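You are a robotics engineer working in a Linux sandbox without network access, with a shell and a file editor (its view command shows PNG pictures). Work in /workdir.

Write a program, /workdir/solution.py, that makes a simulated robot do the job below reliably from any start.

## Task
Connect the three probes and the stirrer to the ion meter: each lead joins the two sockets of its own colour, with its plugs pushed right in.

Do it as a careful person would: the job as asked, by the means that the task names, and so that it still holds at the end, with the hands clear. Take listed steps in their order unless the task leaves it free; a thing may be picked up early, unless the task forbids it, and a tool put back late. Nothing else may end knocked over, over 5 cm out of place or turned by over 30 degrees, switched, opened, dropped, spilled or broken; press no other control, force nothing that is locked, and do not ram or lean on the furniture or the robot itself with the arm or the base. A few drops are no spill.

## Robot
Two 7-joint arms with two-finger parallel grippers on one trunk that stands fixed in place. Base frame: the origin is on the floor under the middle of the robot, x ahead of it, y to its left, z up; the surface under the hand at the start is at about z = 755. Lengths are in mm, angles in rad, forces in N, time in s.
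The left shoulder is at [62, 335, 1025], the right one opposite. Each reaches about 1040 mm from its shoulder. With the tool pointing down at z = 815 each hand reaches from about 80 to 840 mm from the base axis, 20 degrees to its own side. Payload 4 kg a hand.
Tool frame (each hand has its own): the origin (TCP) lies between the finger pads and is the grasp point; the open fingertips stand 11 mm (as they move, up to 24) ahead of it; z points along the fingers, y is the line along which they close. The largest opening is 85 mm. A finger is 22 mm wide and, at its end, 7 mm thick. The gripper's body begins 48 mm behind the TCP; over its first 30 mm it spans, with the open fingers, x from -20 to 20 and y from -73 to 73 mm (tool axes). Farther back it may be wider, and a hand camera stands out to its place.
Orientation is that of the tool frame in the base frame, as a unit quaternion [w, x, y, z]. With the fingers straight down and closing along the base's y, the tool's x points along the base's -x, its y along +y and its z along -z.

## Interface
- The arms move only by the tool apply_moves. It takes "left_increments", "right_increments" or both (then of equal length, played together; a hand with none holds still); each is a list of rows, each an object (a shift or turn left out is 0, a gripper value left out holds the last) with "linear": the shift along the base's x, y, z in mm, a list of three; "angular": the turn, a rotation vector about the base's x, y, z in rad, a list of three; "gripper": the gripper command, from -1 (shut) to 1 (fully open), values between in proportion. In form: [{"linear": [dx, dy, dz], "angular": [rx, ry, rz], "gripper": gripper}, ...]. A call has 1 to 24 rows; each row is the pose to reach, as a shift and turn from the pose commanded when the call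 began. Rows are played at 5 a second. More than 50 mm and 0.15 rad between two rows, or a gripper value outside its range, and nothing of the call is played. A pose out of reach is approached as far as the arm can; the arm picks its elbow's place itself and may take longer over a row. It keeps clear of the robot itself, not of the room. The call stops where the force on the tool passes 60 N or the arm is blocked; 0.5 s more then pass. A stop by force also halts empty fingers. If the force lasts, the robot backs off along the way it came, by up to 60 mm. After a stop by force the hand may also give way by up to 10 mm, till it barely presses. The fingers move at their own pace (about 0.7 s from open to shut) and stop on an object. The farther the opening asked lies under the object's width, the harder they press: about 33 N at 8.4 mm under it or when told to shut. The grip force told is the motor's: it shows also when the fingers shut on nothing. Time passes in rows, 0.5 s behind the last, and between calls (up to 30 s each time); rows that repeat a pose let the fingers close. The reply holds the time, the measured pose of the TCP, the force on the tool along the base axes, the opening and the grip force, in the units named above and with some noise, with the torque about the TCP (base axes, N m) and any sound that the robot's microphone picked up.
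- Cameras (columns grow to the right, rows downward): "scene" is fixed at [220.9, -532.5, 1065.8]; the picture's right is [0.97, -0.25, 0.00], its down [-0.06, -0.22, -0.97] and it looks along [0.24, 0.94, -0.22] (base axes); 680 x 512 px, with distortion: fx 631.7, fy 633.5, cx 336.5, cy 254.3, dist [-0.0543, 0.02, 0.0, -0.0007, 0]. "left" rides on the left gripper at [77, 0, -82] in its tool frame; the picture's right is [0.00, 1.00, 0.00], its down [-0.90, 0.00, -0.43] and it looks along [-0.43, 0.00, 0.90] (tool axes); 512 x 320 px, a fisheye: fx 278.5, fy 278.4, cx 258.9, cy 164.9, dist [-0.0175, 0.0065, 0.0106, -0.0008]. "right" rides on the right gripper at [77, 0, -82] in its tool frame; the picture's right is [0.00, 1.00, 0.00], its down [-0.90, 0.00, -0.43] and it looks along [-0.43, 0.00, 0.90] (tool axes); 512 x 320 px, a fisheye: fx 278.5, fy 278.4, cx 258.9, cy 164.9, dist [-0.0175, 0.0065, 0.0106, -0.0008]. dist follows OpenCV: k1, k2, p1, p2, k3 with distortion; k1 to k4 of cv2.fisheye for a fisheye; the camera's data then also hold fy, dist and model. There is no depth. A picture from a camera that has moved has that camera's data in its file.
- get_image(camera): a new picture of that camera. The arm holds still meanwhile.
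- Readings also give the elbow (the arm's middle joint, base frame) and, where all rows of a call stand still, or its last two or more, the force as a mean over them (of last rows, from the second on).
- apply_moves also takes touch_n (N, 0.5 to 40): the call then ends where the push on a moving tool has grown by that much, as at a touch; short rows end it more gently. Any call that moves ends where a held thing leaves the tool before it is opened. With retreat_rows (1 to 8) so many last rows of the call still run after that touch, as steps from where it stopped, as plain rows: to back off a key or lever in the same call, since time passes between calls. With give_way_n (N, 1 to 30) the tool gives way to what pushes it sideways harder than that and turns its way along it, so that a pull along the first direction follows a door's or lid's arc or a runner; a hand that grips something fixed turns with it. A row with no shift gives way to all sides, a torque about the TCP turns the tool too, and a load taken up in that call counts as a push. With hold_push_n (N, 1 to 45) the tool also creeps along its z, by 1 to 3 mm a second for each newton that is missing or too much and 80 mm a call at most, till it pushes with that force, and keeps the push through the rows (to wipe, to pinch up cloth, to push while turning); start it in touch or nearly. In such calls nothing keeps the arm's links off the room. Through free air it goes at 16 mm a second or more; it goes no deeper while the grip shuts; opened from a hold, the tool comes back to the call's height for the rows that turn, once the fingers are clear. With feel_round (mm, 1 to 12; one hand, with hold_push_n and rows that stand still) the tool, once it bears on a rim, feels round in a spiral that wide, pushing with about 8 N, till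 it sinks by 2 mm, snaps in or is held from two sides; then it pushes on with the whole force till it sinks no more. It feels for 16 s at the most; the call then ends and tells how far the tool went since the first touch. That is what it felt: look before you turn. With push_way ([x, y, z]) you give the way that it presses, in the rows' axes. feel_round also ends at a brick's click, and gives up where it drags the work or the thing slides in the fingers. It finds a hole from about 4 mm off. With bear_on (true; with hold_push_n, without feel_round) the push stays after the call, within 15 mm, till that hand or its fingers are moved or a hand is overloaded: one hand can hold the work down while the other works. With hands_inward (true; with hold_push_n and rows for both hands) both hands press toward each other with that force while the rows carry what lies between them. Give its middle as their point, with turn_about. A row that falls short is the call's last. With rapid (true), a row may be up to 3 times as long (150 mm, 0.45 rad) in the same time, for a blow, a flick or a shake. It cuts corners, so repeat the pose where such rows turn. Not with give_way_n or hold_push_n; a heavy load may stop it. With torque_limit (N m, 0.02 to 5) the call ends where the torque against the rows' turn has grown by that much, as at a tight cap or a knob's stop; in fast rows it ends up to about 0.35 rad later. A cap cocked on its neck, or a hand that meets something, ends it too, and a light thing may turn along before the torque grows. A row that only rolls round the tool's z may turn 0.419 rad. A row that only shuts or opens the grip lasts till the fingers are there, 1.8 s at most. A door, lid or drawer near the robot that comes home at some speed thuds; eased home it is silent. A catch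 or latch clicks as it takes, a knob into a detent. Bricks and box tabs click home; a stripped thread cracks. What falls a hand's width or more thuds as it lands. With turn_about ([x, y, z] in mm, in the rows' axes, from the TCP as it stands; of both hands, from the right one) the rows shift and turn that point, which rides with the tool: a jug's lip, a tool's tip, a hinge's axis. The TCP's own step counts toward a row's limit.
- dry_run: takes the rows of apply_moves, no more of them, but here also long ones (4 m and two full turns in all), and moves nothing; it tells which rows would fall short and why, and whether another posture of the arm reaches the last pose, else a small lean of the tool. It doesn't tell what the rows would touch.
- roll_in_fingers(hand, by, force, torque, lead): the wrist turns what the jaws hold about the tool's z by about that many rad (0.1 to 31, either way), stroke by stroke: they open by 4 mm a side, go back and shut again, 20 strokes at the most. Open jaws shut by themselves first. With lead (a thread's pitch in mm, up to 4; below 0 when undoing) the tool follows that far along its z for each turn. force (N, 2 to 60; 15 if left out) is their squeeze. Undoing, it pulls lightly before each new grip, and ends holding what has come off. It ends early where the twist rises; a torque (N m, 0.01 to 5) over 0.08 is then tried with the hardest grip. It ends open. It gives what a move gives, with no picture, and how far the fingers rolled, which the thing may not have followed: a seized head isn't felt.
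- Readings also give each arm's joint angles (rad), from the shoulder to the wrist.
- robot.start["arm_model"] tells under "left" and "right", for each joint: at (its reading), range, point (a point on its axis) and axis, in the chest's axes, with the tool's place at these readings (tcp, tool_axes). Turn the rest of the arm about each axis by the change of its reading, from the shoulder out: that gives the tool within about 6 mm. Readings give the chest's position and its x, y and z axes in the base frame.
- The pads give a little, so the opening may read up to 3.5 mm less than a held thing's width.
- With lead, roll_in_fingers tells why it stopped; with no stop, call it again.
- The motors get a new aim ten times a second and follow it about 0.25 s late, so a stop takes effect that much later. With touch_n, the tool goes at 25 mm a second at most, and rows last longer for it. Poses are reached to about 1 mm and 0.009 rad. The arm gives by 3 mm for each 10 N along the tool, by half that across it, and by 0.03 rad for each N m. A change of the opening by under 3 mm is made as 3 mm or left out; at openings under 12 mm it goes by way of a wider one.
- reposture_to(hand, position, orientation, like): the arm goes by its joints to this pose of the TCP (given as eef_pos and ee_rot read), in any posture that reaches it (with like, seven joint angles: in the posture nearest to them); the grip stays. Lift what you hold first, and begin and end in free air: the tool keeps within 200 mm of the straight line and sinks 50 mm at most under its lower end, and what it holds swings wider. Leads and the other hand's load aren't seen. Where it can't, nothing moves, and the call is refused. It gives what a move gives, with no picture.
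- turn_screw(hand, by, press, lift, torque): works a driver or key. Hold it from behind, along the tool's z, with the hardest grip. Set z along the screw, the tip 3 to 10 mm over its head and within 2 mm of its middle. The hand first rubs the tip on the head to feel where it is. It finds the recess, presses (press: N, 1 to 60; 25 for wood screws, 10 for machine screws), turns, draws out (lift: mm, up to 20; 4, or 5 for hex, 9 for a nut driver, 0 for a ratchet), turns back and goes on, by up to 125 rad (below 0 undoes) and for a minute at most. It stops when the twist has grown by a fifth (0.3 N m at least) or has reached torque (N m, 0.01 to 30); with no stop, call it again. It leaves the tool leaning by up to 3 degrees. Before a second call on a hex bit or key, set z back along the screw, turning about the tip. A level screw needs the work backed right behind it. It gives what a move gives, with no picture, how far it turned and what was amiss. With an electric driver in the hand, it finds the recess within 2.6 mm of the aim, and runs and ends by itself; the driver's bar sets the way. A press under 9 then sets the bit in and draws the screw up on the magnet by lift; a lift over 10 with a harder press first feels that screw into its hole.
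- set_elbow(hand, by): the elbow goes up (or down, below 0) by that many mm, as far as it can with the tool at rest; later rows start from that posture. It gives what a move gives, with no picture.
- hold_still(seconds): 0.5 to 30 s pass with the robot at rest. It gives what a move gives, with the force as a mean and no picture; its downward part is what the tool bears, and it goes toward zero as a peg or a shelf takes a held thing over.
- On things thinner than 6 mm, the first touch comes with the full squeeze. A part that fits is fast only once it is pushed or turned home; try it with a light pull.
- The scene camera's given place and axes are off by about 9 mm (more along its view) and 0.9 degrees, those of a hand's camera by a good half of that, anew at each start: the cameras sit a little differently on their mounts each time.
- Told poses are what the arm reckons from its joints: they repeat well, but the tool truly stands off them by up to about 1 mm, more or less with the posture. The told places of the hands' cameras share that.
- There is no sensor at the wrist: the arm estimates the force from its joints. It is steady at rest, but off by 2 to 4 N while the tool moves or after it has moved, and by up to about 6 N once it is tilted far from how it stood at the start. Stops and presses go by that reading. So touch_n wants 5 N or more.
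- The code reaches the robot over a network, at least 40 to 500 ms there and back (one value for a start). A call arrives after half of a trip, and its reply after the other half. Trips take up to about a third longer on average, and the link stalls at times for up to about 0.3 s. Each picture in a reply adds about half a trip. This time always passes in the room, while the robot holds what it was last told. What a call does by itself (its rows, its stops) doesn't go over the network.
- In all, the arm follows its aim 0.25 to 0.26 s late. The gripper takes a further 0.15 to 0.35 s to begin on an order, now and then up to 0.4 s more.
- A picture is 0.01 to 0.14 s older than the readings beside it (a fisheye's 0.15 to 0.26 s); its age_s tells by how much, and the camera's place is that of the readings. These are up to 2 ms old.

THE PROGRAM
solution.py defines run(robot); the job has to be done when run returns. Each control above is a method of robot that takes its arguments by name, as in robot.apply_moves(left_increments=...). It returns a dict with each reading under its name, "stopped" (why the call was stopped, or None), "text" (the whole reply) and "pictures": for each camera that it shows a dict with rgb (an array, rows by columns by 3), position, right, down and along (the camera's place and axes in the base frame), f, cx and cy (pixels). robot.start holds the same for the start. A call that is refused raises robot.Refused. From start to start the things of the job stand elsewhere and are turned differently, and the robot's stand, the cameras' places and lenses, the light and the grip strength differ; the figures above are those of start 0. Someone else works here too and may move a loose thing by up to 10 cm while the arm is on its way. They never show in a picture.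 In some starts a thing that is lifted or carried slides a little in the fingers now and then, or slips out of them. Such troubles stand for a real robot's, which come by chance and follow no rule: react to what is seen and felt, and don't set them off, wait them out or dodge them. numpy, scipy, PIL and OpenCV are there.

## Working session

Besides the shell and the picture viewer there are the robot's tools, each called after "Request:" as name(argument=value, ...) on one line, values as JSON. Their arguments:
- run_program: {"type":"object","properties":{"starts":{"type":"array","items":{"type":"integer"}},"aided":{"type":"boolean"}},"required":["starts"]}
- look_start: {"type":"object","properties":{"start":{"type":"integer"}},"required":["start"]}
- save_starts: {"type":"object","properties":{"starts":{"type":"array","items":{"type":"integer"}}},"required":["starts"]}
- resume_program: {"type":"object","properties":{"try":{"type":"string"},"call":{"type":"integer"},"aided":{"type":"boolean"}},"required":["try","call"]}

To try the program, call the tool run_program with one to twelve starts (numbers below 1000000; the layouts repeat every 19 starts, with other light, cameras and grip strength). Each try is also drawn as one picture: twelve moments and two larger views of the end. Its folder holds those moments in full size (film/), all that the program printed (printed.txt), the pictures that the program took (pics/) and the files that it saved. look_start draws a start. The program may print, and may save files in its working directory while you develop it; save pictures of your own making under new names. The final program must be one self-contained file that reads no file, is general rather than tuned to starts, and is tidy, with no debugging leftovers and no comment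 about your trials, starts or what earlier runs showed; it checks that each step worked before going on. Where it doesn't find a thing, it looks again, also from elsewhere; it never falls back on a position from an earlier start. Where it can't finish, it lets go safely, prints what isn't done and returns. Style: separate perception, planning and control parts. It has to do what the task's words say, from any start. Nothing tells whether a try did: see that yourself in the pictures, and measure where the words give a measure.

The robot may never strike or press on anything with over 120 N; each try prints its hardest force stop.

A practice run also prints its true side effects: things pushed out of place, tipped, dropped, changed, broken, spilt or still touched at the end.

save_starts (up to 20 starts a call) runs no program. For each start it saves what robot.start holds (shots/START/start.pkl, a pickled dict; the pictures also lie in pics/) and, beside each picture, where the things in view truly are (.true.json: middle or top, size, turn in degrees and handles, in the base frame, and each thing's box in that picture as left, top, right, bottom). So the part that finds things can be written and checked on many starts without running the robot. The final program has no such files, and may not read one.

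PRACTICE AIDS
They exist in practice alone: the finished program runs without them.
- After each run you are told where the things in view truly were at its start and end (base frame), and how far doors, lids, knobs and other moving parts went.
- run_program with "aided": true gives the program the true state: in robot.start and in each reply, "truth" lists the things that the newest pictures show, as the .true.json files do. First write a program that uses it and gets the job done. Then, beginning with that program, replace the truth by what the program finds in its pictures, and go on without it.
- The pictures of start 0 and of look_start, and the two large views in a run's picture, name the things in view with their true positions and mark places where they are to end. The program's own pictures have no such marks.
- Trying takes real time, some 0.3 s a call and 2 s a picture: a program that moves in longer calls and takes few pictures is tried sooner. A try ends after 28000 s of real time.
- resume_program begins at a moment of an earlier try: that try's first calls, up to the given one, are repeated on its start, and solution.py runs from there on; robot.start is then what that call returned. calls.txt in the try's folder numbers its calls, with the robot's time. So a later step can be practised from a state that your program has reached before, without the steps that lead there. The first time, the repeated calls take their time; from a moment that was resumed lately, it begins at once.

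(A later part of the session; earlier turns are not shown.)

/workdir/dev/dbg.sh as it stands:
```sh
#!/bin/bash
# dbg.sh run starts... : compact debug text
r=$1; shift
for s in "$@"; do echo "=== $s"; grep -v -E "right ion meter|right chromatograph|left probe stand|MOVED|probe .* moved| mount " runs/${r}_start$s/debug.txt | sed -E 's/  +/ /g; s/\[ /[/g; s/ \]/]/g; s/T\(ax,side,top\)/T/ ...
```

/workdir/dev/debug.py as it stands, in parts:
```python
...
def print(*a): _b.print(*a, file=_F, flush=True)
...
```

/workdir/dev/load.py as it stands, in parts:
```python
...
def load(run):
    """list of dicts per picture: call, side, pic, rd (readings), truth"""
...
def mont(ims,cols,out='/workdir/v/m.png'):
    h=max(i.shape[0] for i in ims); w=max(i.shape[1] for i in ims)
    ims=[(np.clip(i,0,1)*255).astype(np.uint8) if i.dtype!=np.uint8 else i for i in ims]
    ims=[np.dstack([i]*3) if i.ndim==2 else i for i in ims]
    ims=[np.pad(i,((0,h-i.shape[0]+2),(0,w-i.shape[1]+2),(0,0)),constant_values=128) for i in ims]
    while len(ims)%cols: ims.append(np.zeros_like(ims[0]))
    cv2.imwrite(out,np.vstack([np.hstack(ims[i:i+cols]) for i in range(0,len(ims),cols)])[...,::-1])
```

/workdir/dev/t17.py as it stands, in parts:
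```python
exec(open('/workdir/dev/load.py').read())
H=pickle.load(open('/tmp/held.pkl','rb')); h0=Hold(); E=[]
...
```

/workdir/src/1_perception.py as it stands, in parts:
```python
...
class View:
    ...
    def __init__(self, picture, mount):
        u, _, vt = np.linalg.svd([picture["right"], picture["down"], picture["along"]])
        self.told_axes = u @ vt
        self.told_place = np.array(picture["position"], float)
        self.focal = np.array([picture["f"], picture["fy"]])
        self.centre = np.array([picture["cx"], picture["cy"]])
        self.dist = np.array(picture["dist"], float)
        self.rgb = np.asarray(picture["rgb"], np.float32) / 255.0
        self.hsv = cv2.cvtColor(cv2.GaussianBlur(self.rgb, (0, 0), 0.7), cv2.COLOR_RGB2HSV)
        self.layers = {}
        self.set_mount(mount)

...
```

Request:
run_program(starts=[5,6,7,8,9,11,12,13,15,16,18,14], aided=true)

```text
start 5: the program ran to its end; ended at 850 s after 488 calls; force stops 0; side effects: none; picture: runs/020_start5/film.png
truly, at the start (base frame, mm): yellow lead middle [443.0, 173.0, 758.0]; yellow lead plug middle [460.0, -65.0, 761.0], turned 2.0 degrees; yellow lead plug middle [415.0, 409.0, 761.0], turned 0.0 degrees; blue lead middle [429.0, 251.0, 758.0]; blue lead plug middle [428.0, 10.0, 761.0], turned 0.0 degrees; blue lead plug middle [431.0, 492.0, 761.0], turned 2.0 degrees; red lead middle [501.0, 217.0, 758.0]; red lead plug middle [515.0, -24.0, 761.0], turned 3.0 degrees; red lead plug middle [490.0, 458.0, 761.0], turned 3.0 degrees; green lead middle [538.0, 260.0, 758.0]; green lead plug middle [559.0, 19.0, 761.0], turned 5.0 degrees; green lead plug middle [521.0, 501.0, 761.0], turned 5.0 degrees; liquid chromatograph power switch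 middle [575.0, -110.0, 809.0], turned to 24.0 degrees (shut 0.0, open 24.0); liquid chromatograph pump key middle [576.0, -170.0, 838.0], slid to -0.0 (shut 0.0, open 3.0); autosampler drawer middle [653.0, -202.0, 959.0], slid to 0.0 (shut 0.0, open 150.0); liquid chromatograph prime key middle [576.0, -220.0, 838.0], slid to -0.0 (shut 0.0, open 3.0)
truly, at the end (base frame, mm): yellow lead middle [616.0, 212.0, 855.0]; yellow lead plug middle [647.0, 103.0, 789.0], turned -24.0 degrees; yellow lead plug middle [680.0, 313.0, 933.0], turned 162.0 degrees; blue lead middle [583.0, 278.0, 826.0]; blue lead plug middle [649.0, 195.0, 789.0], turned 83.0 degrees; blue lead plug middle [705.0, 291.0, 853.0], turned -64.0 degrees; red lead middle [519.0, 176.0, 770.0]; red lead plug middle [646.0, 57.0, 789.0], turned 88.0 degrees; red lead plug middle [613.0, 305.0, 789.0], turned -79.0 degrees; green lead middle [612.0, 279.0, 827.0]; green lead plug middle [648.0, 149.0, 789.0], turned 11.0 degrees; green lead plug middle [676.0, 353.0, 933.0], turned 161.0 degrees; autosampler drawer middle [653.0, -202.0, 959.0], slid to 0.0 (shut 0.0, open 150.0); liquid chromatograph prime key middle [576.0, -220.0, 838.0], slid to -0.0 (shut 0.0, open 3.0); liquid chromatograph pump key middle [576.0, -170.0, 838.0], slid to -0.0 (shut 0.0, open 3.0); liquid chromatograph power switch middle [575.0, -110.0, 809.0], turned to 24.0 degrees (shut 0.0, open 24.0)
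truly, parts that move: liquid chromatograph power switch turns from 0 (shut) to 24 (open) degrees: 24 at the start, 24 to 24 on the way, 24 at the end; liquid chromatograph pump key slides from 0 (shut) to 3 (open) mm: -0 at the start, -0 to -0 on the way, -0 at the end; autosampler drawer slides from 0 (shut) to 150 (open) mm: 0 at the start, 0 to 0 on the way, 0 at the end; liquid chromatograph prime key slides from 0 (shut) to 3 (open) mm: -0 at the start, -0 to -0 on the way, -0 at the end; liquid chromatograph stop key slides from 0 (shut) to 3 (open) mm: -0 at the start, -0 to -0 on the way, -0 at the end; liquid chromatograph inject key slides from 0 (shut) to 3 (open) mm: -0 at the start, -0 to -0 on the way, -0 at the end

start 6: the program ran to its end; ended at 809 s after 494 calls; force stops 0; side effects: none; picture: runs/020_start6/film.png
truly, at the start (base frame, mm): yellow lead middle [418.0, 203.0, 758.0]; yellow lead plug middle [414.0, -39.0, 761.0], turned -1.0 degrees; yellow lead plug middle [426.0, 444.0, 761.0], turned -1.0 degrees; blue lead middle [445.0, 295.0, 758.0]; blue lead plug middle [457.0, 54.0, 761.0], turned 3.0 degrees; blue lead plug middle [437.0, 537.0, 761.0], turned 3.0 degrees; red lead middle [497.0, 262.0, 758.0]; red lead plug middle [507.0, 21.0, 761.0], turned 2.0 degrees; red lead plug middle [490.0, 504.0, 761.0], turned 2.0 degrees; green lead middle [554.0, 278.0, 758.0]; green lead plug middle [542.0, 37.0, 761.0], turned -3.0 degrees; green lead plug middle [569.0, 520.0, 761.0], turned -3.0 degrees; autosampler drawer middle [653.0, -152.0, 959.0], slid to 0.0 (shut 0.0, open 150.0); liquid chromatograph pump key middle [576.0, -120.0, 838.0], slid to -0.0 (shut 0.0, open 3.0); liquid chromatograph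 power switch middle [575.0, -60.0, 809.0], turned to 24.0 degrees (shut 0.0, open 24.0); liquid chromatograph stop key middle [576.0, -315.0, 1103.0], slid to -0.0 (shut 0.0, open 3.0)
truly, at the end (base frame, mm): yellow lead middle [569.0, 233.0, 853.0]; yellow lead plug middle [599.0, 123.0, 789.0], turned 25.0 degrees; yellow lead plug middle [645.0, 322.0, 933.0], turned 156.0 degrees; blue lead middle [564.0, 292.0, 800.0]; blue lead plug middle [616.0, 213.0, 789.0], turned 75.0 degrees; blue lead plug middle [650.0, 256.0, 775.0], turned -74.0 degrees; red lead middle [475.0, 213.0, 767.0]; red lead plug middle [590.0, 78.0, 789.0], turned 31.0 degrees; red lead plug middle [577.0, 320.0, 790.0], turned -81.0 degrees; green lead middle [577.0, 296.0, 828.0]; green lead plug middle [607.0, 168.0, 789.0], turned 73.0 degrees; green lead plug middle [644.0, 361.0, 933.0], turned 156.0 degrees; liquid chromatograph stop key middle [576.0, -315.0, 1103.0], slid to -0.0 (shut 0.0, open 3.0); liquid chromatograph inject key middle [576.0, -315.0, 1139.0], slid to -0.0 (shut 0.0, open 3.0); liquid chromatograph prime key middle [576.0, -170.0, 838.0], slid to -0.0 (shut 0.0, open 3.0); autosampler drawer middle [653.0, -152.0, 959.0], slid to 0.0 (shut 0.0, open 150.0)
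truly, parts that move: autosampler drawer slides from 0 (shut) to 150 (open) mm: 0 at the start, 0 to 0 on the way, 0 at the end; liquid chromatograph pump key slides from 0 (shut) to 3 (open) mm: -0 at the start, -0 to -0 on the way, -0 at the end; liquid chromatograph power switch turns from 0 (shut) to 24 (open) degrees: 24 at the start, 24 to 24 on the way, 24 at the end; liquid chromatograph stop key slides from 0 (shut) to 3 (open) mm: -0 at the start, -0 to -0 on the way, -0 at the end; liquid chromatograph prime key slides from 0 (shut) to 3 (open) mm: -0 at the start, -0 to -0 on the way, -0 at the end; liquid chromatograph inject key slides from 0 (shut) to 3 (open) mm: -0 at the start, -0 to -0 on the way, -0 at the end

start 7: the program ran to its end; ended at 811 s after 482 calls; force stops 0; side effects: none; picture: runs/020_start7/film.png
truly, at the start (base frame, mm): yellow lead middle [385.0, 146.0, 760.0]; yellow lead plug middle [394.0, -96.0, 761.0], turned -178.0 degrees; yellow lead plug middle [362.0, 387.0, 761.0], turned 13.0 degrees; blue lead middle [378.0, 198.0, 758.0]; blue lead plug middle [358.0, -32.0, 761.0], turned 15.0 degrees; blue lead plug middle [396.0, 434.0, 761.0], turned 8.0 degrees; red lead middle [429.0, 231.0, 758.0]; red lead plug middle [433.0, -11.0, 761.0], turned 1.0 degrees; red lead plug middle [429.0, 473.0, 761.0], turned 1.0 degrees; green lead middle [496.0, 260.0, 758.0]; green lead plug middle [509.0, 19.0, 761.0], turned 3.0 degrees; green lead plug middle [488.0, 502.0, 761.0], turned 3.0 degrees; liquid chromatograph power switch middle [525.0, -110.0, 809.0], turned to 24.0 degrees (shut 0.0, open 24.0); liquid chromatograph pump key middle [526.0, -170.0, 838.0], slid to -0.0 (shut 0.0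, open 3.0); autosampler drawer middle [603.0, -202.0, 959.0], slid to 0.0 (shut 0.0, open 150.0); liquid chromatograph prime key middle [526.0, -220.0, 838.0], slid to -0.0 (shut 0.0, open 3.0)
truly, at the end (base frame, mm): yellow lead middle [569.0, 190.0, 845.0]; yellow lead plug middle [586.0, 71.0, 789.0], turned -86.0 degrees; yellow lead plug middle [631.0, 294.0, 933.0], turned 160.0 degrees; blue lead middle [546.0, 266.0, 864.0]; blue lead plug middle [581.0, 162.0, 789.0], turned 5.0 degrees; blue lead plug middle [624.0, 373.0, 933.0], turned 160.0 degrees; red lead middle [475.0, 121.0, 774.0]; red lead plug middle [589.0, 25.0, 789.0], turned 84.0 degrees; red lead plug middle [564.0, 287.0, 789.0], turned -84.0 degrees; green lead middle [552.0, 239.0, 847.0]; green lead plug middle [583.0, 117.0, 789.0], turned 19.0 degrees; green lead plug middle [627.0, 334.0, 933.0], turned 160.0 degrees; autosampler drawer middle [603.0, -202.0, 959.0], slid to 0.0 (shut 0.0, open 150.0); liquid chromatograph prime key middle [526.0, -220.0, 838.0], slid to -0.0 (shut 0.0, open 3.0); liquid chromatograph pump key middle [526.0, -170.0, 838.0], slid to -0.0 (shut 0.0, open 3.0); liquid chromatograph power switch middle [525.0, -110.0, 809.0], turned to 24.0 degrees (shut 0.0, open 24.0)
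truly, parts that move: liquid chromatograph power switch turns from 0 (shut) to 24 (open) degrees: 24 at the start, 24 to 24 on the way, 24 at the end; liquid chromatograph pump key slides from 0 (shut) to 3 (open) mm: -0 at the start, -0 to -0 on the way, -0 at the end; autosampler drawer slides from 0 (shut) to 150 (open) mm: 0 at the start, 0 to 0 on the way, 0 at the end; liquid chromatograph prime key slides from 0 (shut) to 3 (open) mm: -0 at the start, -0 to -0 on the way, -0 at the end; liquid chromatograph stop key slides from 0 (shut) to 3 (open) mm: -0 at the start, -0 to -0 on the way, -0 at the end; liquid chromatograph inject key slides from 0 (shut) to 3 (open) mm: -0 at the start, -0 to -0 on the way, -0 at the end; column cabinet drawer slides from 0 (shut) to 360 (open) mm: 0 at the start, 0 to 0 on the way, 0 at the end

start 8: the program ran to its end; ended at 1249 s after 752 calls; force stops 0; side effects: none; picture: runs/020_start8/film.png
truly, at the start (base frame, mm): yellow lead middle [337.0, 219.0, 758.0]; yellow lead plug middle [347.0, -21.0, 761.0], turned 7.0 degrees; yellow lead plug middle [333.0, 457.0, 761.0], turned 4.0 degrees; blue lead middle [359.0, 305.0, 758.0]; blue lead plug middle [374.0, 67.0, 761.0], turned 8.0 degrees; blue lead plug middle [341.0, 543.0, 761.0], turned 3.0 degrees; red lead middle [409.0, 220.0, 758.0]; red lead plug middle [410.0, -22.0, 761.0], turned 1.0 degrees; red lead plug middle [401.0, 460.0, 761.0], turned 97.0 degrees; green lead middle [430.0, 290.0, 758.0]; green lead plug middle [449.0, 50.0, 761.0], turned 4.0 degrees; green lead plug middle [411.0, 527.0, 761.0], turned 1.0 degrees; autosampler drawer middle [553.0, -152.0, 959.0], slid to 0.0 (shut 0.0, open 150.0);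 liquid chromatograph pump key middle [476.0, -120.0, 838.0], slid to -0.0 (shut 0.0, open 3.0); liquid chromatograph power switch middle [475.0, -60.0, 809.0], turned to 24.0 degrees (shut 0.0, open 24.0); liquid chromatograph prime key middle [476.0, -170.0, 838.0], slid to -0.0 (shut 0.0, open 3.0)
truly, at the end (base frame, mm): yellow lead middle [391.0, 205.0, 777.0]; yellow lead plug middle [494.0, 131.0, 789.0], turned 13.0 degrees; yellow lead plug middle [521.0, 313.0, 764.0], turned -51.0 degrees; blue lead middle [512.0, 330.0, 869.0]; blue lead plug middle [497.0, 223.0, 789.0], turned -27.0 degrees; blue lead plug middle [610.0, 430.0, 933.0], turned 22.0 degrees; red lead middle [408.0, 232.0, 767.0]; red lead plug middle [492.0, 85.0, 789.0], turned 21.0 degrees; red lead plug middle [530.0, 363.0, 788.0], turned -101.0 degrees; green lead middle [503.0, 303.0, 847.0]; green lead plug middle [495.0, 177.0, 789.0], turned 9.0 degrees; green lead plug middle [603.0, 391.0, 934.0], turned -163.0 degrees; autosampler drawer middle [553.0, -152.0, 959.0], slid to 0.0 (shut 0.0, open 150.0); liquid chromatograph prime key middle [476.0, -170.0, 838.0], slid to -0.0 (shut 0.0, open 3.0); liquid chromatograph pump key middle [476.0, -120.0, 838.0], slid to -0.0 (shut 0.0, open 3.0); liquid chromatograph purge dial middle [454.0, -320.0, 825.0], turned to 0.0 degrees (shut 0.0, open 90.0)
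truly, parts that move: autosampler drawer slides from 0 (shut) to 150 (open) mm: 0 at the start, 0 to 0 on the way, 0 at the end; liquid chromatograph pump key slides from 0 (shut) to 3 (open) mm: -0 at the start, -0 to -0 on the way, -0 at the end; liquid chromatograph power switch turns from 0 (shut) to 24 (open) degrees: 24 at the start, 24 to 24 on the way, 24 at the end; liquid chromatograph prime key slides from 0 (shut) to 3 (open) mm: -0 at the start, -0 to -0 on the way, -0 at the end; liquid chromatograph stop key slides from 0 (shut) to 3 (open) mm: -0 at the start, -0 to -0 on the way, -0 at the end; liquid chromatograph inject key slides from 0 (shut) to 3 (open) mm: -0 at the start, -0 to -0 on the way, -0 at the end; column cabinet drawer slides from 0 (shut) to 360 (open) mm: 0 at the start, 0 to 0 on the way, 0 at the end; liquid chromatograph purge dial turns from 0 (shut) to 90 (open) degrees: 0 at the start, 0 to 0 on the way, 0 at the end

start 9: the program ran to its end; ended at 864 s after 531 calls; force stops 0; side effects: none; picture: runs/020_start9/film.png
truly, at the start (base frame, mm): yellow lead middle [362.0, 217.0, 758.0]; yellow lead plug middle [332.0, -23.0, 761.0], turned -12.0 degrees; yellow lead plug middle [376.0, 458.0, 761.0], turned -2.0 degrees; blue lead middle [382.0, 107.0, 757.0]; blue lead plug middle [347.0, -132.0, 761.0], turned -10.0 degrees; blue lead plug middle [428.0, 344.0, 761.0], turned -4.0 degrees; red lead middle [433.0, 99.0, 758.0]; red lead plug middle [483.0, -135.0, 761.0], turned 14.0 degrees; red lead plug middle [377.0, 333.0, 761.0], turned 29.0 degrees; green lead middle [462.0, 213.0, 758.0]; green lead plug middle [473.0, -29.0, 761.0], turned 2.0 degrees; green lead plug middle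 [456.0, 454.0, 761.0], turned 2.0 degrees; liquid chromatograph power switch middle [525.0, -160.0, 809.0], turned to 24.0 degrees (shut 0.0, open 24.0); liquid chromatograph pump key middle [526.0, -220.0, 838.0], slid to -0.0 (shut 0.0, open 3.0); autosampler drawer middle [603.0, -252.0, 959.0], slid to 0.0 (shut 0.0, open 150.0); probe stand middle [641.0, 332.0, 837.0], turned -78.0 degrees
truly, at the end (base frame, mm): yellow lead middle [557.0, 195.0, 854.0]; yellow lead plug middle [565.0, 75.0, 789.0], turned -26.0 degrees; yellow lead plug middle [624.0, 287.0, 933.0], turned 167.0 degrees; blue lead middle [537.0, 271.0, 857.0]; blue lead plug middle [586.0, 164.0, 789.0], turned 72.0 degrees; blue lead plug middle [607.0, 366.0, 933.0], turned 170.0 degrees; red lead middle [442.0, 145.0, 771.0]; red lead plug middle [554.0, 30.0, 789.0], turned -63.0 degrees; red lead plug middle [558.0, 274.0, 789.0], turned -79.0 degrees; green lead middle [551.0, 251.0, 839.0]; green lead plug middle [575.0, 120.0, 789.0], turned -15.0 degrees; green lead plug middle [615.0, 326.0, 933.0], turned 169.0 degrees; autosampler drawer middle [603.0, -252.0, 959.0], slid to 0.0 (shut 0.0, open 150.0); liquid chromatograph prime key middle [526.0, -270.0, 838.0], slid to -0.0 (shut 0.0, open 3.0); liquid chromatograph power switch middle [525.0, -160.0, 809.0], turned to 24.0 degrees (shut 0.0, open 24.0); probe stand middle [641.0, 332.0, 837.0], turned -78.0 degrees
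truly, parts that move: liquid chromatograph power switch turns from 0 (shut) to 24 (open) degrees: 24 at the start, 24 to 24 on the way, 24 at the end; liquid chromatograph pump key slides from 0 (shut) to 3 (open) mm: -0 at the start, -0 to -0 on the way, -0 at the end; autosampler drawer slides from 0 (shut) to 150 (open) mm: 0 at the start, 0 to 0 on the way, 0 at the end; liquid chromatograph prime key slides from 0 (shut) to 3 (open) mm: -0 at the start, -0 to -0 on the way, -0 at the end; liquid chromatograph stop key slides from 0 (shut) to 3 (open) mm: -0 at the start, -0 to -0 on the way, -0 at the end; liquid chromatograph inject key slides from 0 (shut) to 3 (open) mm: -0 at the start, -0 to -0 on the way, -0 at the end

start 11: the program ran to its end; ended at 511 s after 320 calls; force stops 0; side effects: none; picture: runs/020_start11/film.png
truly, at the start (base frame, mm): yellow lead middle [398.0, 265.0, 758.0]; yellow lead plug middle [390.0, 24.0, 761.0], turned -2.0 degrees; yellow lead plug middle [410.0, 507.0, 761.0], turned -2.0 degrees; blue lead middle [480.0, 138.0, 758.0]; blue lead plug middle [492.0, -103.0, 761.0], turned 6.0 degrees; blue lead plug middle [464.0, 379.0, 761.0], turned 6.0 degrees; red lead middle [491.0, 84.0, 758.0]; red lead plug middle [543.0, -152.0, 761.0], turned 7.0 degrees; red lead plug middle [417.0, 313.0, 761.0], turned 19.0 degrees; green lead middle [541.0, 195.0, 758.0]; green lead plug middle [542.0, -47.0, 761.0], turned 0.0 degrees; green lead plug middle [543.0, 436.0, 761.0], turned 0.0 degrees; liquid chromatograph power switch middle [575.0, -110.0, 809.0], turned to 24.0 degrees (shut 0.0, open 24.0); liquid chromatograph pump key middle [576.0, -170.0, 838.0], slid to -0.0 (shut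 0.0, open 3.0); autosampler drawer middle [653.0, -202.0, 959.0], slid to 0.0 (shut 0.0, open 150.0); liquid chromatograph prime key middle [576.0, -220.0, 838.0], slid to -0.0 (shut 0.0, open 3.0)
truly, at the end (base frame, mm): yellow lead middle [445.0, 264.0, 765.0]; yellow lead plug middle [585.0, 97.0, 789.0], turned 18.0 degrees; yellow lead plug middle [409.0, 496.0, 761.0], turned -3.0 degrees; blue lead middle [490.0, 206.0, 772.0]; blue lead plug middle [592.0, 188.0, 789.0], turned 102.0 degrees; blue lead plug middle [451.0, 381.0, 761.0], turned -155.0 degrees; red lead middle [487.0, 83.0, 759.0]; red lead plug middle [543.0, -152.0, 761.0], turned 7.0 degrees; red lead plug middle [418.0, 314.0, 761.0], turned 20.0 degrees; green lead middle [509.0, 201.0, 774.0]; green lead plug middle [588.0, 142.0, 790.0], turned -171.0 degrees; green lead plug middle [531.0, 407.0, 761.0], turned 177.0 degrees; autosampler drawer middle [653.0, -202.0, 959.0], slid to 0.0 (shut 0.0, open 150.0); liquid chromatograph prime key middle [576.0, -220.0, 838.0], slid to -0.0 (shut 0.0, open 3.0); liquid chromatograph pump key middle [576.0, -170.0, 838.0], slid to -0.0 (shut 0.0, open 3.0); liquid chromatograph power switch middle [575.0, -110.0, 809.0], turned to 24.0 degrees (shut 0.0, open 24.0)
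truly, parts that move: liquid chromatograph power switch turns from 0 (shut) to 24 (open) degrees: 24 at the start, 24 to 24 on the way, 24 at the end; liquid chromatograph pump key slides from 0 (shut) to 3 (open) mm: -0 at the start, -0 to -0 on the way, -0 at the end; autosampler drawer slides from 0 (shut) to 150 (open) mm: 0 at the start, 0 to 0 on the way, 0 at the end; liquid chromatograph prime key slides from 0 (shut) to 3 (open) mm: -0 at the start, -0 to -0 on the way, -0 at the end; liquid chromatograph stop key slides from 0 (shut) to 3 (open) mm: -0 at the start, -0 to -0 on the way, -0 at the end; liquid chromatograph inject key slides from 0 (shut) to 3 (open) mm: -0 at the start, -0 to -0 on the way, -0 at the end

start 12: the program ran to its end; ended at 811 s after 493 calls; force stops 0; side effects: none; picture: runs/020_start12/film.png
truly, at the start (base frame, mm): yellow lead middle [359.0, 167.0, 758.0]; yellow lead plug middle [369.0, -75.0, 761.0], turned 2.0 degrees; yellow lead plug middle [354.0, 409.0, 761.0], turned 2.0 degrees; blue lead middle [472.0, 80.0, 758.0]; blue lead plug middle [464.0, -162.0, 761.0], turned -2.0 degrees; blue lead plug middle [483.0, 321.0, 761.0], turned -2.0 degrees; red lead middle [430.0, 98.0, 758.0]; red lead plug middle [430.0, -143.0, 761.0], turned 0.0 degrees; red lead plug middle [433.0, 340.0, 761.0], turned 0.0 degrees; green lead middle [505.0, 215.0, 758.0]; green lead plug middle [502.0, -27.0, 761.0], turned -1.0 degrees; green lead plug middle [512.0, 456.0, 761.0], turned -1.0 degrees; probe stand middle [624.0, 315.0, 837.0], turned -90.0 degrees; liquid chromatograph power switch middle [525.0, -160.0, 809.0], turned to 24.0 degrees (shut 0.0, open 24.0); liquid chromatograph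 pump key middle [526.0, -220.0, 838.0], slid to -0.0 (shut 0.0, open 3.0); autosampler drawer middle [603.0, -252.0, 959.0], slid to 0.0 (shut 0.0, open 150.0)
truly, at the end (base frame, mm): yellow lead middle [536.0, 152.0, 854.0]; yellow lead plug middle [565.0, 32.0, 789.0], turned 3.0 degrees; yellow lead plug middle [599.0, 275.0, 933.0], turned 155.0 degrees; blue lead middle [532.0, 230.0, 893.0]; blue lead plug middle [544.0, 121.0, 789.0], turned -131.0 degrees; blue lead plug middle [598.0, 355.0, 933.0], turned -71.0 degrees; red lead middle [464.0, 118.0, 786.0]; red lead plug middle [576.0, -13.0, 789.0], turned 31.0 degrees; red lead plug middle [531.0, 275.0, 789.0], turned -91.0 degrees; green lead middle [525.0, 196.0, 863.0]; green lead plug middle [555.0, 77.0, 789.0], turned 57.0 degrees; green lead plug middle [598.0, 315.0, 933.0], turned 155.0 degrees; liquid chromatograph stop key middle [526.0, -415.0, 1103.0], slid to -0.0 (shut 0.0, open 3.0); liquid chromatograph inject key middle [526.0, -415.0, 1139.0], slid to -0.0 (shut 0.0, open 3.0); autosampler drawer middle [603.0, -252.0, 959.0], slid to 0.0 (shut 0.0, open 150.0); liquid chromatograph prime key middle [526.0, -270.0, 838.0], slid to -0.0 (shut 0.0, open 3.0)
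truly, parts that move: liquid chromatograph power switch turns from 0 (shut) to 24 (open) degrees: 24 at the start, 24 to 24 on the way, 24 at the end; liquid chromatograph pump key slides from 0 (shut) to 3 (open) mm: -0 at the start, -0 to -0 on the way, -0 at the end; autosampler drawer slides from 0 (shut) to 150 (open) mm: 0 at the start, 0 to 0 on the way, 0 at the end; liquid chromatograph stop key slides from 0 (shut) to 3 (open) mm: -0 at the start, -0 to -0 on the way, -0 at the end; liquid chromatograph prime key slides from 0 (shut) to 3 (open) mm: -0 at the start, -0 to -0 on the way, -0 at the end; liquid chromatograph inject key slides from 0 (shut) to 3 (open) mm: -0 at the start, -0 to -0 on the way, -0 at the end

start 13: the program ran to its end; ended at 769 s after 501 calls; force stops 0; side effects: none; picture: runs/020_start13/film.png
truly, at the start (base frame, mm): yellow lead middle [356.0, 85.0, 758.0]; yellow lead plug middle [371.0, -156.0, 761.0], turned 3.0 degrees; yellow lead plug middle [345.0, 327.0, 761.0], turned 3.0 degrees; blue lead middle [397.0, 158.0, 758.0]; blue lead plug middle [406.0, -84.0, 761.0], turned 2.0 degrees; blue lead plug middle [391.0, 399.0, 761.0], turned 2.0 degrees; red lead middle [469.0, 130.0, 758.0]; red lead plug middle [474.0, -112.0, 761.0], turned 1.0 degrees; red lead plug middle [468.0, 372.0, 761.0], turned 1.0 degrees; green lead middle [501.0, 203.0, 758.0]; green lead plug middle [495.0, -39.0, 761.0], turned -2.0 degrees; green lead plug middle [511.0, 444.0, 761.0], turned -2.0 degrees; probe stand middle [677.0, 338.0, 837.0], turned -91.0 degrees; liquid chromatograph power switch middle [525.0, -160.0, 809.0], turned to 24.0 degrees (shut 0.0, open 24.0); liquid chromatograph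 pump key middle [526.0, -220.0, 838.0], slid to -0.0 (shut 0.0, open 3.0); autosampler drawer middle [603.0, -252.0, 959.0], slid to 0.0 (shut 0.0, open 150.0)
truly, at the end (base frame, mm): yellow lead middle [551.0, 195.0, 863.0]; yellow lead plug middle [565.0, 67.0, 789.0], turned 3.0 degrees; yellow lead plug middle [650.0, 298.0, 934.0], turned 155.0 degrees; blue lead middle [574.0, 237.0, 889.0]; blue lead plug middle [571.0, 159.0, 789.0], turned 59.0 degrees; blue lead plug middle [640.0, 325.0, 850.0], turned 42.0 degrees; red lead middle [474.0, 141.0, 782.0]; red lead plug middle [562.0, 21.0, 789.0], turned -56.0 degrees; red lead plug middle [583.0, 299.0, 789.0], turned -90.0 degrees; green lead middle [552.0, 235.0, 860.0]; green lead plug middle [568.0, 113.0, 789.0], turned 41.0 degrees; green lead plug middle [651.0, 338.0, 933.0], turned 156.0 degrees; autosampler drawer middle [603.0, -252.0, 959.0], slid to 0.0 (shut 0.0, open 150.0); liquid chromatograph prime key middle [526.0, -270.0, 838.0], slid to -0.0 (shut 0.0, open 3.0); liquid chromatograph power switch middle [525.0, -160.0, 809.0], turned to 24.0 degrees (shut 0.0, open 24.0); probe stand middle [677.0, 338.0, 837.0], turned -91.0 degrees
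truly, parts that move: liquid chromatograph power switch turns from 0 (shut) to 24 (open) degrees: 24 at the start, 24 to 24 on the way, 24 at the end; liquid chromatograph pump key slides from 0 (shut) to 3 (open) mm: -0 at the start, -0 to -0 on the way, -0 at the end; autosampler drawer slides from 0 (shut) to 150 (open) mm: 0 at the start, 0 to 0 on the way, 0 at the end; liquid chromatograph stop key slides from 0 (shut) to 3 (open) mm: -0 at the start, -0 to -0 on the way, -0 at the end; liquid chromatograph prime key slides from 0 (shut) to 3 (open) mm: -0 at the start, -0 to -0 on the way, -0 at the end; liquid chromatograph inject key slides from 0 (shut) to 3 (open) mm: -0 at the start, -0 to -0 on the way, -0 at the end; liquid chromatograph purge dial turns from 0 (shut) to 90 (open) degrees: 0 at the start, 0 to 0 on the way, 0 at the end

start 15: the program ran to its end; ended at 1036 s after 635 calls; force stops 0; side effects: none; picture: runs/020_start15/film.png
truly, at the start (base frame, mm): yellow lead middle [463.0, 183.0, 758.0]; yellow lead plug middle [463.0, -58.0, 761.0], turned 0.0 degrees; yellow lead plug middle [467.0, 425.0, 761.0], turned 0.0 degrees; blue lead middle [519.0, 207.0, 759.0]; blue lead plug middle [510.0, -34.0, 761.0], turned 81.0 degrees; blue lead plug middle [521.0, 448.0, 761.0], turned -3.0 degrees; red lead middle [515.0, 74.0, 758.0]; red lead plug middle [490.0, -161.0, 761.0], turned 2.0 degrees; red lead plug middle [544.0, 311.0, 761.0], turned 81.0 degrees; green lead middle [571.0, 104.0, 758.0]; green lead plug middle [543.0, -136.0, 761.0], turned -7.0 degrees; green lead plug middle [602.0, 343.0, 761.0], turned -7.0 degrees; autosampler drawer middle [703.0, -252.0, 959.0], slid to 0.0 (shut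 0.0, open 150.0); liquid chromatograph pump key middle [626.0, -220.0, 838.0], slid to -0.0 (shut 0.0, open 3.0); liquid chromatograph power switch middle [625.0, -160.0, 809.0], turned to 24.0 degrees (shut 0.0, open 24.0); liquid chromatograph inject key middle [626.0, -415.0, 1139.0], slid to -0.0 (shut 0.0, open 3.0)
truly, at the end (base frame, mm): yellow lead middle [650.0, 193.0, 854.0]; yellow lead plug middle [671.0, 50.0, 789.0], turned 85.0 degrees; yellow lead plug middle [745.0, 250.0, 933.0], turned -174.0 degrees; blue lead middle [631.0, 271.0, 848.0]; blue lead plug middle [676.0, 142.0, 789.0], turned -61.0 degrees; blue lead plug middle [704.0, 319.0, 933.0], turned -175.0 degrees; red lead middle [562.0, 105.0, 770.0]; red lead plug middle [668.0, 4.0, 789.0], turned 38.0 degrees; red lead plug middle [687.0, 216.0, 789.0], turned 155.0 degrees; green lead middle [643.0, 223.0, 841.0]; green lead plug middle [673.0, 96.0, 789.0], turned 84.0 degrees; green lead plug middle [725.0, 284.0, 933.0], turned -84.0 degrees; liquid chromatograph pump key middle [626.0, -220.0, 838.0], slid to -0.0 (shut 0.0, open 3.0); autosampler drawer middle [703.0, -252.0, 959.0], slid to 0.0 (shut 0.0, open 150.0); liquid chromatograph power switch middle [625.0, -160.0, 809.0], turned to 24.0 degrees (shut 0.0, open 24.0); liquid chromatograph purge dial middle [604.0, -420.0, 825.0], turned to 0.0 degrees (shut 0.0, open 90.0)
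truly, parts that move: autosampler drawer slides from 0 (shut) to 150 (open) mm: 0 at the start, 0 to 0 on the way, 0 at the end; liquid chromatograph pump key slides from 0 (shut) to 3 (open) mm: -0 at the start, -0 to -0 on the way, -0 at the end; liquid chromatograph power switch turns from 0 (shut) to 24 (open) degrees: 24 at the start, 24 to 24 on the way, 24 at the end; liquid chromatograph inject key slides from 0 (shut) to 3 (open) mm: -0 at the start, -0 to -0 on the way, -0 at the end; liquid chromatograph prime key slides from 0 (shut) to 3 (open) mm: -0 at the start, -0 to -0 on the way, -0 at the end; liquid chromatograph stop key slides from 0 (shut) to 3 (open) mm: -0 at the start, -0 to -0 on the way, -0 at the end; column cabinet drawer slides from 0 (shut) to 360 (open) mm: 0 at the start, 0 to 0 on the way, 0 at the end; liquid chromatograph purge dial turns from 0 (shut) to 90 (open) degrees: 0 at the start, 0 to 0 on the way, 0 at the end

start 16: the program ran to its end; ended at 864 s after 518 calls; force stops 0; side effects: none; picture: runs/020_start16/film.png
truly, at the start (base frame, mm): yellow lead middle [372.0, 91.0, 758.0]; yellow lead plug middle [400.0, -149.0, 761.0], turned 6.0 degrees; yellow lead plug middle [347.0, 331.0, 761.0], turned 7.0 degrees; blue lead middle [380.0, 130.0, 759.0]; blue lead plug middle [344.0, -106.0, 761.0], turned -2.0 degrees; blue lead plug middle [403.0, 368.0, 761.0], turned -1.0 degrees; red lead middle [415.0, 198.0, 758.0]; red lead plug middle [372.0, -40.0, 761.0], turned 73.0 degrees; red lead plug middle [449.0, 438.0, 761.0], turned -10.0 degrees; green lead middle [459.0, 130.0, 758.0]; green lead plug middle [444.0, -112.0, 761.0], turned -4.0 degrees; green lead plug middle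 [478.0, 371.0, 761.0], turned -4.0 degrees; liquid chromatograph power switch middle [525.0, -160.0, 809.0], turned to 24.0 degrees (shut 0.0, open 24.0); liquid chromatograph pump key middle [526.0, -220.0, 838.0], slid to -0.0 (shut 0.0, open 3.0); autosampler drawer middle [603.0, -252.0, 959.0], slid to 0.0 (shut 0.0, open 150.0); liquid chromatograph prime key middle [526.0, -270.0, 838.0], slid to -0.0 (shut 0.0, open 3.0)
truly, at the end (base frame, mm): yellow lead middle [506.0, 143.0, 854.0]; yellow lead plug middle [530.0, 38.0, 789.0], turned 28.0 degrees; yellow lead plug middle [598.0, 249.0, 933.0], turned 155.0 degrees; blue lead middle [495.0, 230.0, 877.0]; blue lead plug middle [532.0, 130.0, 789.0], turned 107.0 degrees; blue lead plug middle [605.0, 328.0, 933.0], turned 157.0 degrees; red lead middle [446.0, 141.0, 806.0]; red lead plug middle [529.0, -7.0, 789.0], turned 86.0 degrees; red lead plug middle [531.0, 255.0, 789.0], turned -95.0 degrees; green lead middle [516.0, 219.0, 845.0]; green lead plug middle [531.0, 85.0, 789.0], turned -9.0 degrees; green lead plug middle [602.0, 288.0, 933.0], turned -154.0 degrees; liquid chromatograph stop key middle [526.0, -415.0, 1103.0], slid to -0.0 (shut 0.0, open 3.0); liquid chromatograph inject key middle [526.0, -415.0, 1139.0], slid to -0.0 (shut 0.0, open 3.0); autosampler drawer middle [603.0, -252.0, 959.0], slid to 0.0 (shut 0.0, open 150.0); liquid chromatograph pump key middle [526.0, -220.0, 838.0], slid to -0.0 (shut 0.0, open 3.0)
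truly, parts that move: liquid chromatograph power switch turns from 0 (shut) to 24 (open) degrees: 24 at the start, 24 to 24 on the way, 24 at the end; liquid chromatograph pump key slides from 0 (shut) to 3 (open) mm: -0 at the start, -0 to -0 on the way, -0 at the end; autosampler drawer slides from 0 (shut) to 150 (open) mm: 0 at the start, 0 to 0 on the way, 0 at the end; liquid chromatograph prime key slides from 0 (shut) to 3 (open) mm: -0 at the start, -0 to -0 on the way, -0 at the end; liquid chromatograph stop key slides from 0 (shut) to 3 (open) mm: -0 at the start, -0 to -0 on the way, -0 at the end; liquid chromatograph inject key slides from 0 (shut) to 3 (open) mm: -0 at the start, -0 to -0 on the way, -0 at the end; column cabinet drawer slides from 0 (shut) to 360 (open) mm: 0 at the start, 0 to 0 on the way, 0 at the end; liquid chromatograph purge dial turns from 0 (shut) to 90 (open) degrees: 0 at the start, 0 to 0 on the way, 0 at the end

start 18: the program ran to its end; ended at 485 s after 255 calls; force stops 0; side effects: none; picture: runs/020_start18/film.png
truly, at the start (base frame, mm): yellow lead middle [346.0, 123.0, 758.0]; yellow lead plug middle [336.0, -119.0, 761.0], turned -3.0 degrees; yellow lead plug middle [360.0, 364.0, 761.0], turned -3.0 degrees; blue lead middle [415.0, 132.0, 758.0]; blue lead plug middle [410.0, -110.0, 761.0], turned -1.0 degrees; blue lead plug middle [424.0, 374.0, 761.0], turned -1.0 degrees; red lead middle [491.0, 126.0, 759.0]; red lead plug middle [488.0, -114.0, 761.0], turned -4.0 degrees; red lead plug middle [479.0, 367.0, 761.0], turned 3.0 degrees; green lead middle [497.0, 204.0, 758.0]; green lead plug middle [499.0, -37.0, 761.0], turned 0.0 degrees; green lead plug middle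 [492.0, 444.0, 761.0], turned 3.0 degrees; autosampler drawer middle [603.0, -252.0, 959.0], slid to 0.0 (shut 0.0, open 150.0); liquid chromatograph power switch middle [525.0, -160.0, 809.0], turned to 24.0 degrees (shut 0.0, open 24.0); liquid chromatograph pump key middle [526.0, -220.0, 838.0], slid to -0.0 (shut 0.0, open 3.0); probe stand middle [656.0, 251.0, 837.0], turned -87.0 degrees
truly, at the end (base frame, mm): yellow lead middle [411.0, 155.0, 764.0]; yellow lead plug middle [587.0, 29.0, 789.0], turned -82.0 degrees; yellow lead plug middle [361.0, 369.0, 761.0], turned -13.0 degrees; blue lead middle [417.0, 199.0, 763.0]; blue lead plug middle [590.0, 121.0, 789.0], turned 47.0 degrees; blue lead plug middle [425.0, 385.0, 761.0], turned -33.0 degrees; red lead middle [467.0, 165.0, 759.0]; red lead plug middle [587.0, -23.0, 761.0], turned 26.0 degrees; red lead plug middle [471.0, 379.0, 761.0], turned 154.0 degrees; green lead middle [470.0, 223.0, 763.0]; green lead plug middle [589.0, 75.0, 789.0], turned -58.0 degrees; green lead plug middle [495.0, 447.0, 761.0], turned -11.0 degrees; autosampler drawer middle [603.0, -252.0, 959.0], slid to 0.0 (shut 0.0, open 150.0); liquid chromatograph pump key middle [526.0, -220.0, 838.0], slid to -0.0 (shut 0.0, open 3.0); liquid chromatograph prime key middle [526.0, -270.0, 838.0], slid to -0.0 (shut 0.0, open 3.0); liquid chromatograph power switch middle [525.0, -160.0, 809.0], turned to 24.0 degrees (shut 0.0, open 24.0)
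truly, parts that move: autosampler drawer slides from 0 (shut) to 150 (open) mm: 0 at the start, 0 to 0 on the way, 0 at the end; liquid chromatograph power switch turns from 0 (shut) to 24 (open) degrees: 24 at the start, 24 to 24 on the way, 24 at the end; liquid chromatograph pump key slides from 0 (shut) to 3 (open) mm: -0 at the start, -0 to -0 on the way, -0 at the end; liquid chromatograph prime key slides from 0 (shut) to 3 (open) mm: -0 at the start, -0 to -0 on the way, -0 at the end; liquid chromatograph stop key slides from 0 (shut) to 3 (open) mm: -0 at the start, -0 to -0 on the way, -0 at the end; liquid chromatograph inject key slides from 0 (shut) to 3 (open) mm: -0 at the start, -0 to -0 on the way, -0 at the end

start 14: the program ran to its end; ended at 849 s after 483 calls; force stops 0; side effects: none; picture: runs/020_start14/film.png
truly, at the start (base frame, mm): yellow lead middle [437.0, 85.0, 758.0]; yellow lead plug middle [438.0, -155.0, 761.0], turned 2.0 degrees; yellow lead plug middle [488.0, 317.0, 761.0], turned 70.0 degrees; blue lead middle [491.0, 70.0, 757.0]; blue lead plug middle [539.0, -166.0, 761.0], turned 16.0 degrees; blue lead plug middle [448.0, 307.0, 761.0], turned 3.0 degrees; red lead middle [506.0, 151.0, 758.0]; red lead plug middle [498.0, -89.0, 761.0], turned 7.0 degrees; red lead plug middle [519.0, 393.0, 761.0], turned -1.0 degrees; green lead middle [545.0, 154.0, 758.0]; green lead plug middle [537.0, -88.0, 761.0], turned -2.0 degrees; green lead plug middle [556.0, 395.0, 761.0], turned -2.0 degrees; autosampler drawer middle [653.0, -252.0, 959.0], slid to 0.0 (shut 0.0, open 150.0); liquid chromatograph pump key middle [576.0, -220.0, 838.0], slid to -0.0 (shut 0.0, open 3.0); liquid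 chromatograph power switch middle [575.0, -160.0, 809.0], turned to 24.0 degrees (shut 0.0, open 24.0); liquid chromatograph stop key middle [576.0, -415.0, 1103.0], slid to -0.0 (shut 0.0, open 3.0)
truly, at the end (base frame, mm): yellow lead middle [601.0, 149.0, 849.0]; yellow lead plug middle [584.0, 41.0, 789.0], turned 20.0 degrees; yellow lead plug middle [703.0, 224.0, 933.0], turned 157.0 degrees; blue lead middle [612.0, 240.0, 858.0]; blue lead plug middle [597.0, 132.0, 789.0], turned 87.0 degrees; blue lead plug middle [701.0, 304.0, 933.0], turned -112.0 degrees; red lead middle [492.0, 119.0, 770.0]; red lead plug middle [578.0, -5.0, 789.0], turned 34.0 degrees; red lead plug middle [636.0, 221.0, 789.0], turned -88.0 degrees; green lead middle [619.0, 205.0, 838.0]; green lead plug middle [591.0, 87.0, 789.0], turned 80.0 degrees; green lead plug middle [702.0, 264.0, 933.0], turned -67.0 degrees; liquid chromatograph stop key middle [576.0, -415.0, 1103.0], slid to -0.0 (shut 0.0, open 3.0); liquid chromatograph inject key middle [576.0, -415.0, 1139.0], slid to -0.0 (shut 0.0, open 3.0); liquid chromatograph pump key middle [576.0, -220.0, 838.0], slid to -0.0 (shut 0.0, open 3.0); autosampler drawer middle [653.0, -252.0, 959.0], slid to 0.0 (shut 0.0, open 150.0)
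truly, parts that move: autosampler drawer slides from 0 (shut) to 150 (open) mm: 0 at the start, 0 to 0 on the way, 0 at the end; liquid chromatograph pump key slides from 0 (shut) to 3 (open) mm: -0 at the start, -0 to -0 on the way, -0 at the end; liquid chromatograph power switch turns from 0 (shut) to 24 (open) degrees: 24 at the start, 24 to 24 on the way, 24 at the end; liquid chromatograph stop key slides from 0 (shut) to 3 (open) mm: -0 at the start, -0 to -0 on the way, -0 at the end; liquid chromatograph prime key slides from 0 (shut) to 3 (open) mm: -0 at the start, -0 to -0 on the way, -0 at the end; liquid chromatograph inject key slides from 0 (shut) to 3 (open) mm: -0 at the start, -0 to -0 on the way, -0 at the end; column cabinet drawer slides from 0 (shut) to 360 (open) mm: 0 at the start, 0 to 0 on the way, 0 at the end
```

```bash
cd /workdir; cp solution.py dev/solution_020.py; for s in 5 6 13 18; do W=190 dev/dbg.sh 020 $s | grep -v -E "cost|height|REFUSED" | tail -9 | cut -c1-190; done
```

```text
[367] feel 0 0 0.7@5 1.9@9 3.1@12 tip [-0.5 -0.] F [0.1 -1.1] T [0.9 1.4 0.8] tilt 1
[371] SNAP 1 0 4.1@17 4.6@20 9.0@21 9.0@25 tip [-0.1 0.7] F [2.2 -3.6] T [1. 1. 0.4] tilt 1
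[390] pick left green [524.7 502.4] 77 T [524.0, 504.0, 761.0] -13.0 90
[415] feel 0 0 1.1@6 2.0@9 3.1@12 tip [-0.6 0.1] F [-1.4 -1.1] T [0.9 1.7 -0.1] tilt 1
[419] SNAP 1 0 4.1@17 4.8@20 9.4@21 9.5@25 tip [-0.8 1.4] F [-0.9 -0.8] T [0.5 1.6 0.1] tilt 0
no plug to take for blue
no plug to take for blue
no plug to take for blue
[488] DONE {'yellow', 'red', 'blue', 'green'} {'yellow', 'red', 'green'} ['heard: snap', 'heard: snap', 'heard: snap', 'heard: snap', 'heard: snap', 'heard: snap', 'heard: snap']
[366] held: back 26.4 side -1.0 opening 12.2 T [0.2 0.4 0.5] tilt 90
[380] feel 0 0 1.4@5 2.9@8 3.7@11 tip [0.1 -0.3] F [-0.1 -4.5] T [1.3 1. 1.3] tilt 0
[382] SNAP 1 0 7.3@13 8.8@20 tip [-0. 0.4] F [1.9 -6.4] T [1.2 1.1 1.] tilt 0
[424] feel 0 0 3.1@4 4.6@9 6.9@10 tip [-0.6 1.3] F [-1.1 0.5] T [0.1 1.4 0.2] tilt 1
[426] SNAP 1 0 9.5@13 9.6@22 tip [-0.3 1.4] F [0. 0.2] T [0.4 1.2 0.4] tilt 1
no plug to take for blue
no plug to take for blue
no plug to take for blue
[494] DONE {'blue', 'red', 'green', 'yellow'} {'red', 'yellow', 'green'} ['heard: snap', 'heard: snap', 'heard: snap', 'heard: snap', 'heard: snap', 'heard: snap', 'heard: snap']
[384] feel 0 0 3.8@2 5.8@7 7.8@11 tip [-0.8 0.3] F [-0.7 -2.7] T [-0.8 -1.5 0.2] tilt 3
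[386] SNAP 1 0 10.3@16 10.4@23 tip [-0.7 0.8] F [1. -2.] T [-1.3 -0.8 0.5] tilt 3
[404] pick left green [520.6 463.4] 64 T [521.0, 462.0, 761.0] -26.0 90
[427] feel 0 0 2.5@6 3.2@8 4.6@12 tip [-0.2 -0.] F [1.8 -4.1] T [-0.6 -1.5 0.2] tilt 1
[431] SNAP 1 0 5.1@17 6.2@20 10.4@20 10.4@26 tip [-0.3 0.2] F [1.4 -7.4] T [-0.5 -1.3 -0.6] tilt 0
no plug to take for blue
no plug to take for blue
no plug to take for blue
[501] DONE {'yellow', 'blue', 'green', 'red'} {'yellow', 'green', 'red'} ['heard: snap', 'heard: snap', 'heard: snap', 'heard: snap', 'heard: snap', 'heard: snap', 'heard: snap']
[155] SNAP 1 0 5.9@17 6.4@21 10.6@21 11.8@25 tip [0.8 1.9] F [-1.8 -1.2] T [-1.7 0.4 -1.3] tilt 90
[174] pick right yellow [336.6 -118.3] -90 T [336.0, -119.0, 761.0] -3.0 90
[197] brace [159.9 -22.3 79.2] F [8.1 0.1 27.4] gap 130
[204] feel 0 0 3.0@4 4.3@8 5.6@12 tip [0.1 0.7] F [-1.2 0.8] T [0.3 1.3 -0.8] tilt 89
[206] SNAP 1 0 9.0@13 10.2@21 tip [0.7 0.9] F [-1.8 -1.8] T [-0.2 0.5 -0.5] tilt 90
no plug to take for red
no plug to take for red
no plug to take for red
[255] DONE {'yellow', 'blue', 'green'} set() ['heard: snap', 'heard: snap', 'heard: snap']
```

```bash
cd /workdir && ls runs/020_start5/film | head -20; python3 - <<'E'
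exec(open('/workdir/dev/load.py').read())
ims=[]
for s in (5,6,13):
    pics,log=load(f'020_start{s}')
    L=[p for p in pics if p['side']=='left' and abs(p['pic']['position'][2]-1071)<6 and p['call']>250]
    print(s,[p['call'] for p in L])
    for p in (L[0],L[1],L[2]):
        im=p['pic']['rgb'].copy(); cv2.putText(im,f"{s}:{p['call']}",(4,16),0,0.55,(255,0,255),2); ims.append(im)
mont(ims,3)
E
```

```text
00_0s.png
01_49s.png
02_75s.png
03_110s.png
04_160s.png
05_201s.png
06_280s.png
07_348s.png
08_482s.png
09_665s.png
10_738s.png
11_850s.png
5 [277, 342, 386, 434, 437, 441, 446, 454, 457, 461, 466, 474, 477, 481, 486]
6 [277, 348, 396, 440, 443, 447, 452, 460, 463, 467, 472, 480, 483, 487, 492]
13 [285, 349, 400, 446, 449, 453, 458, 466, 469, 473, 478, 486, 489, 493, 498]
```

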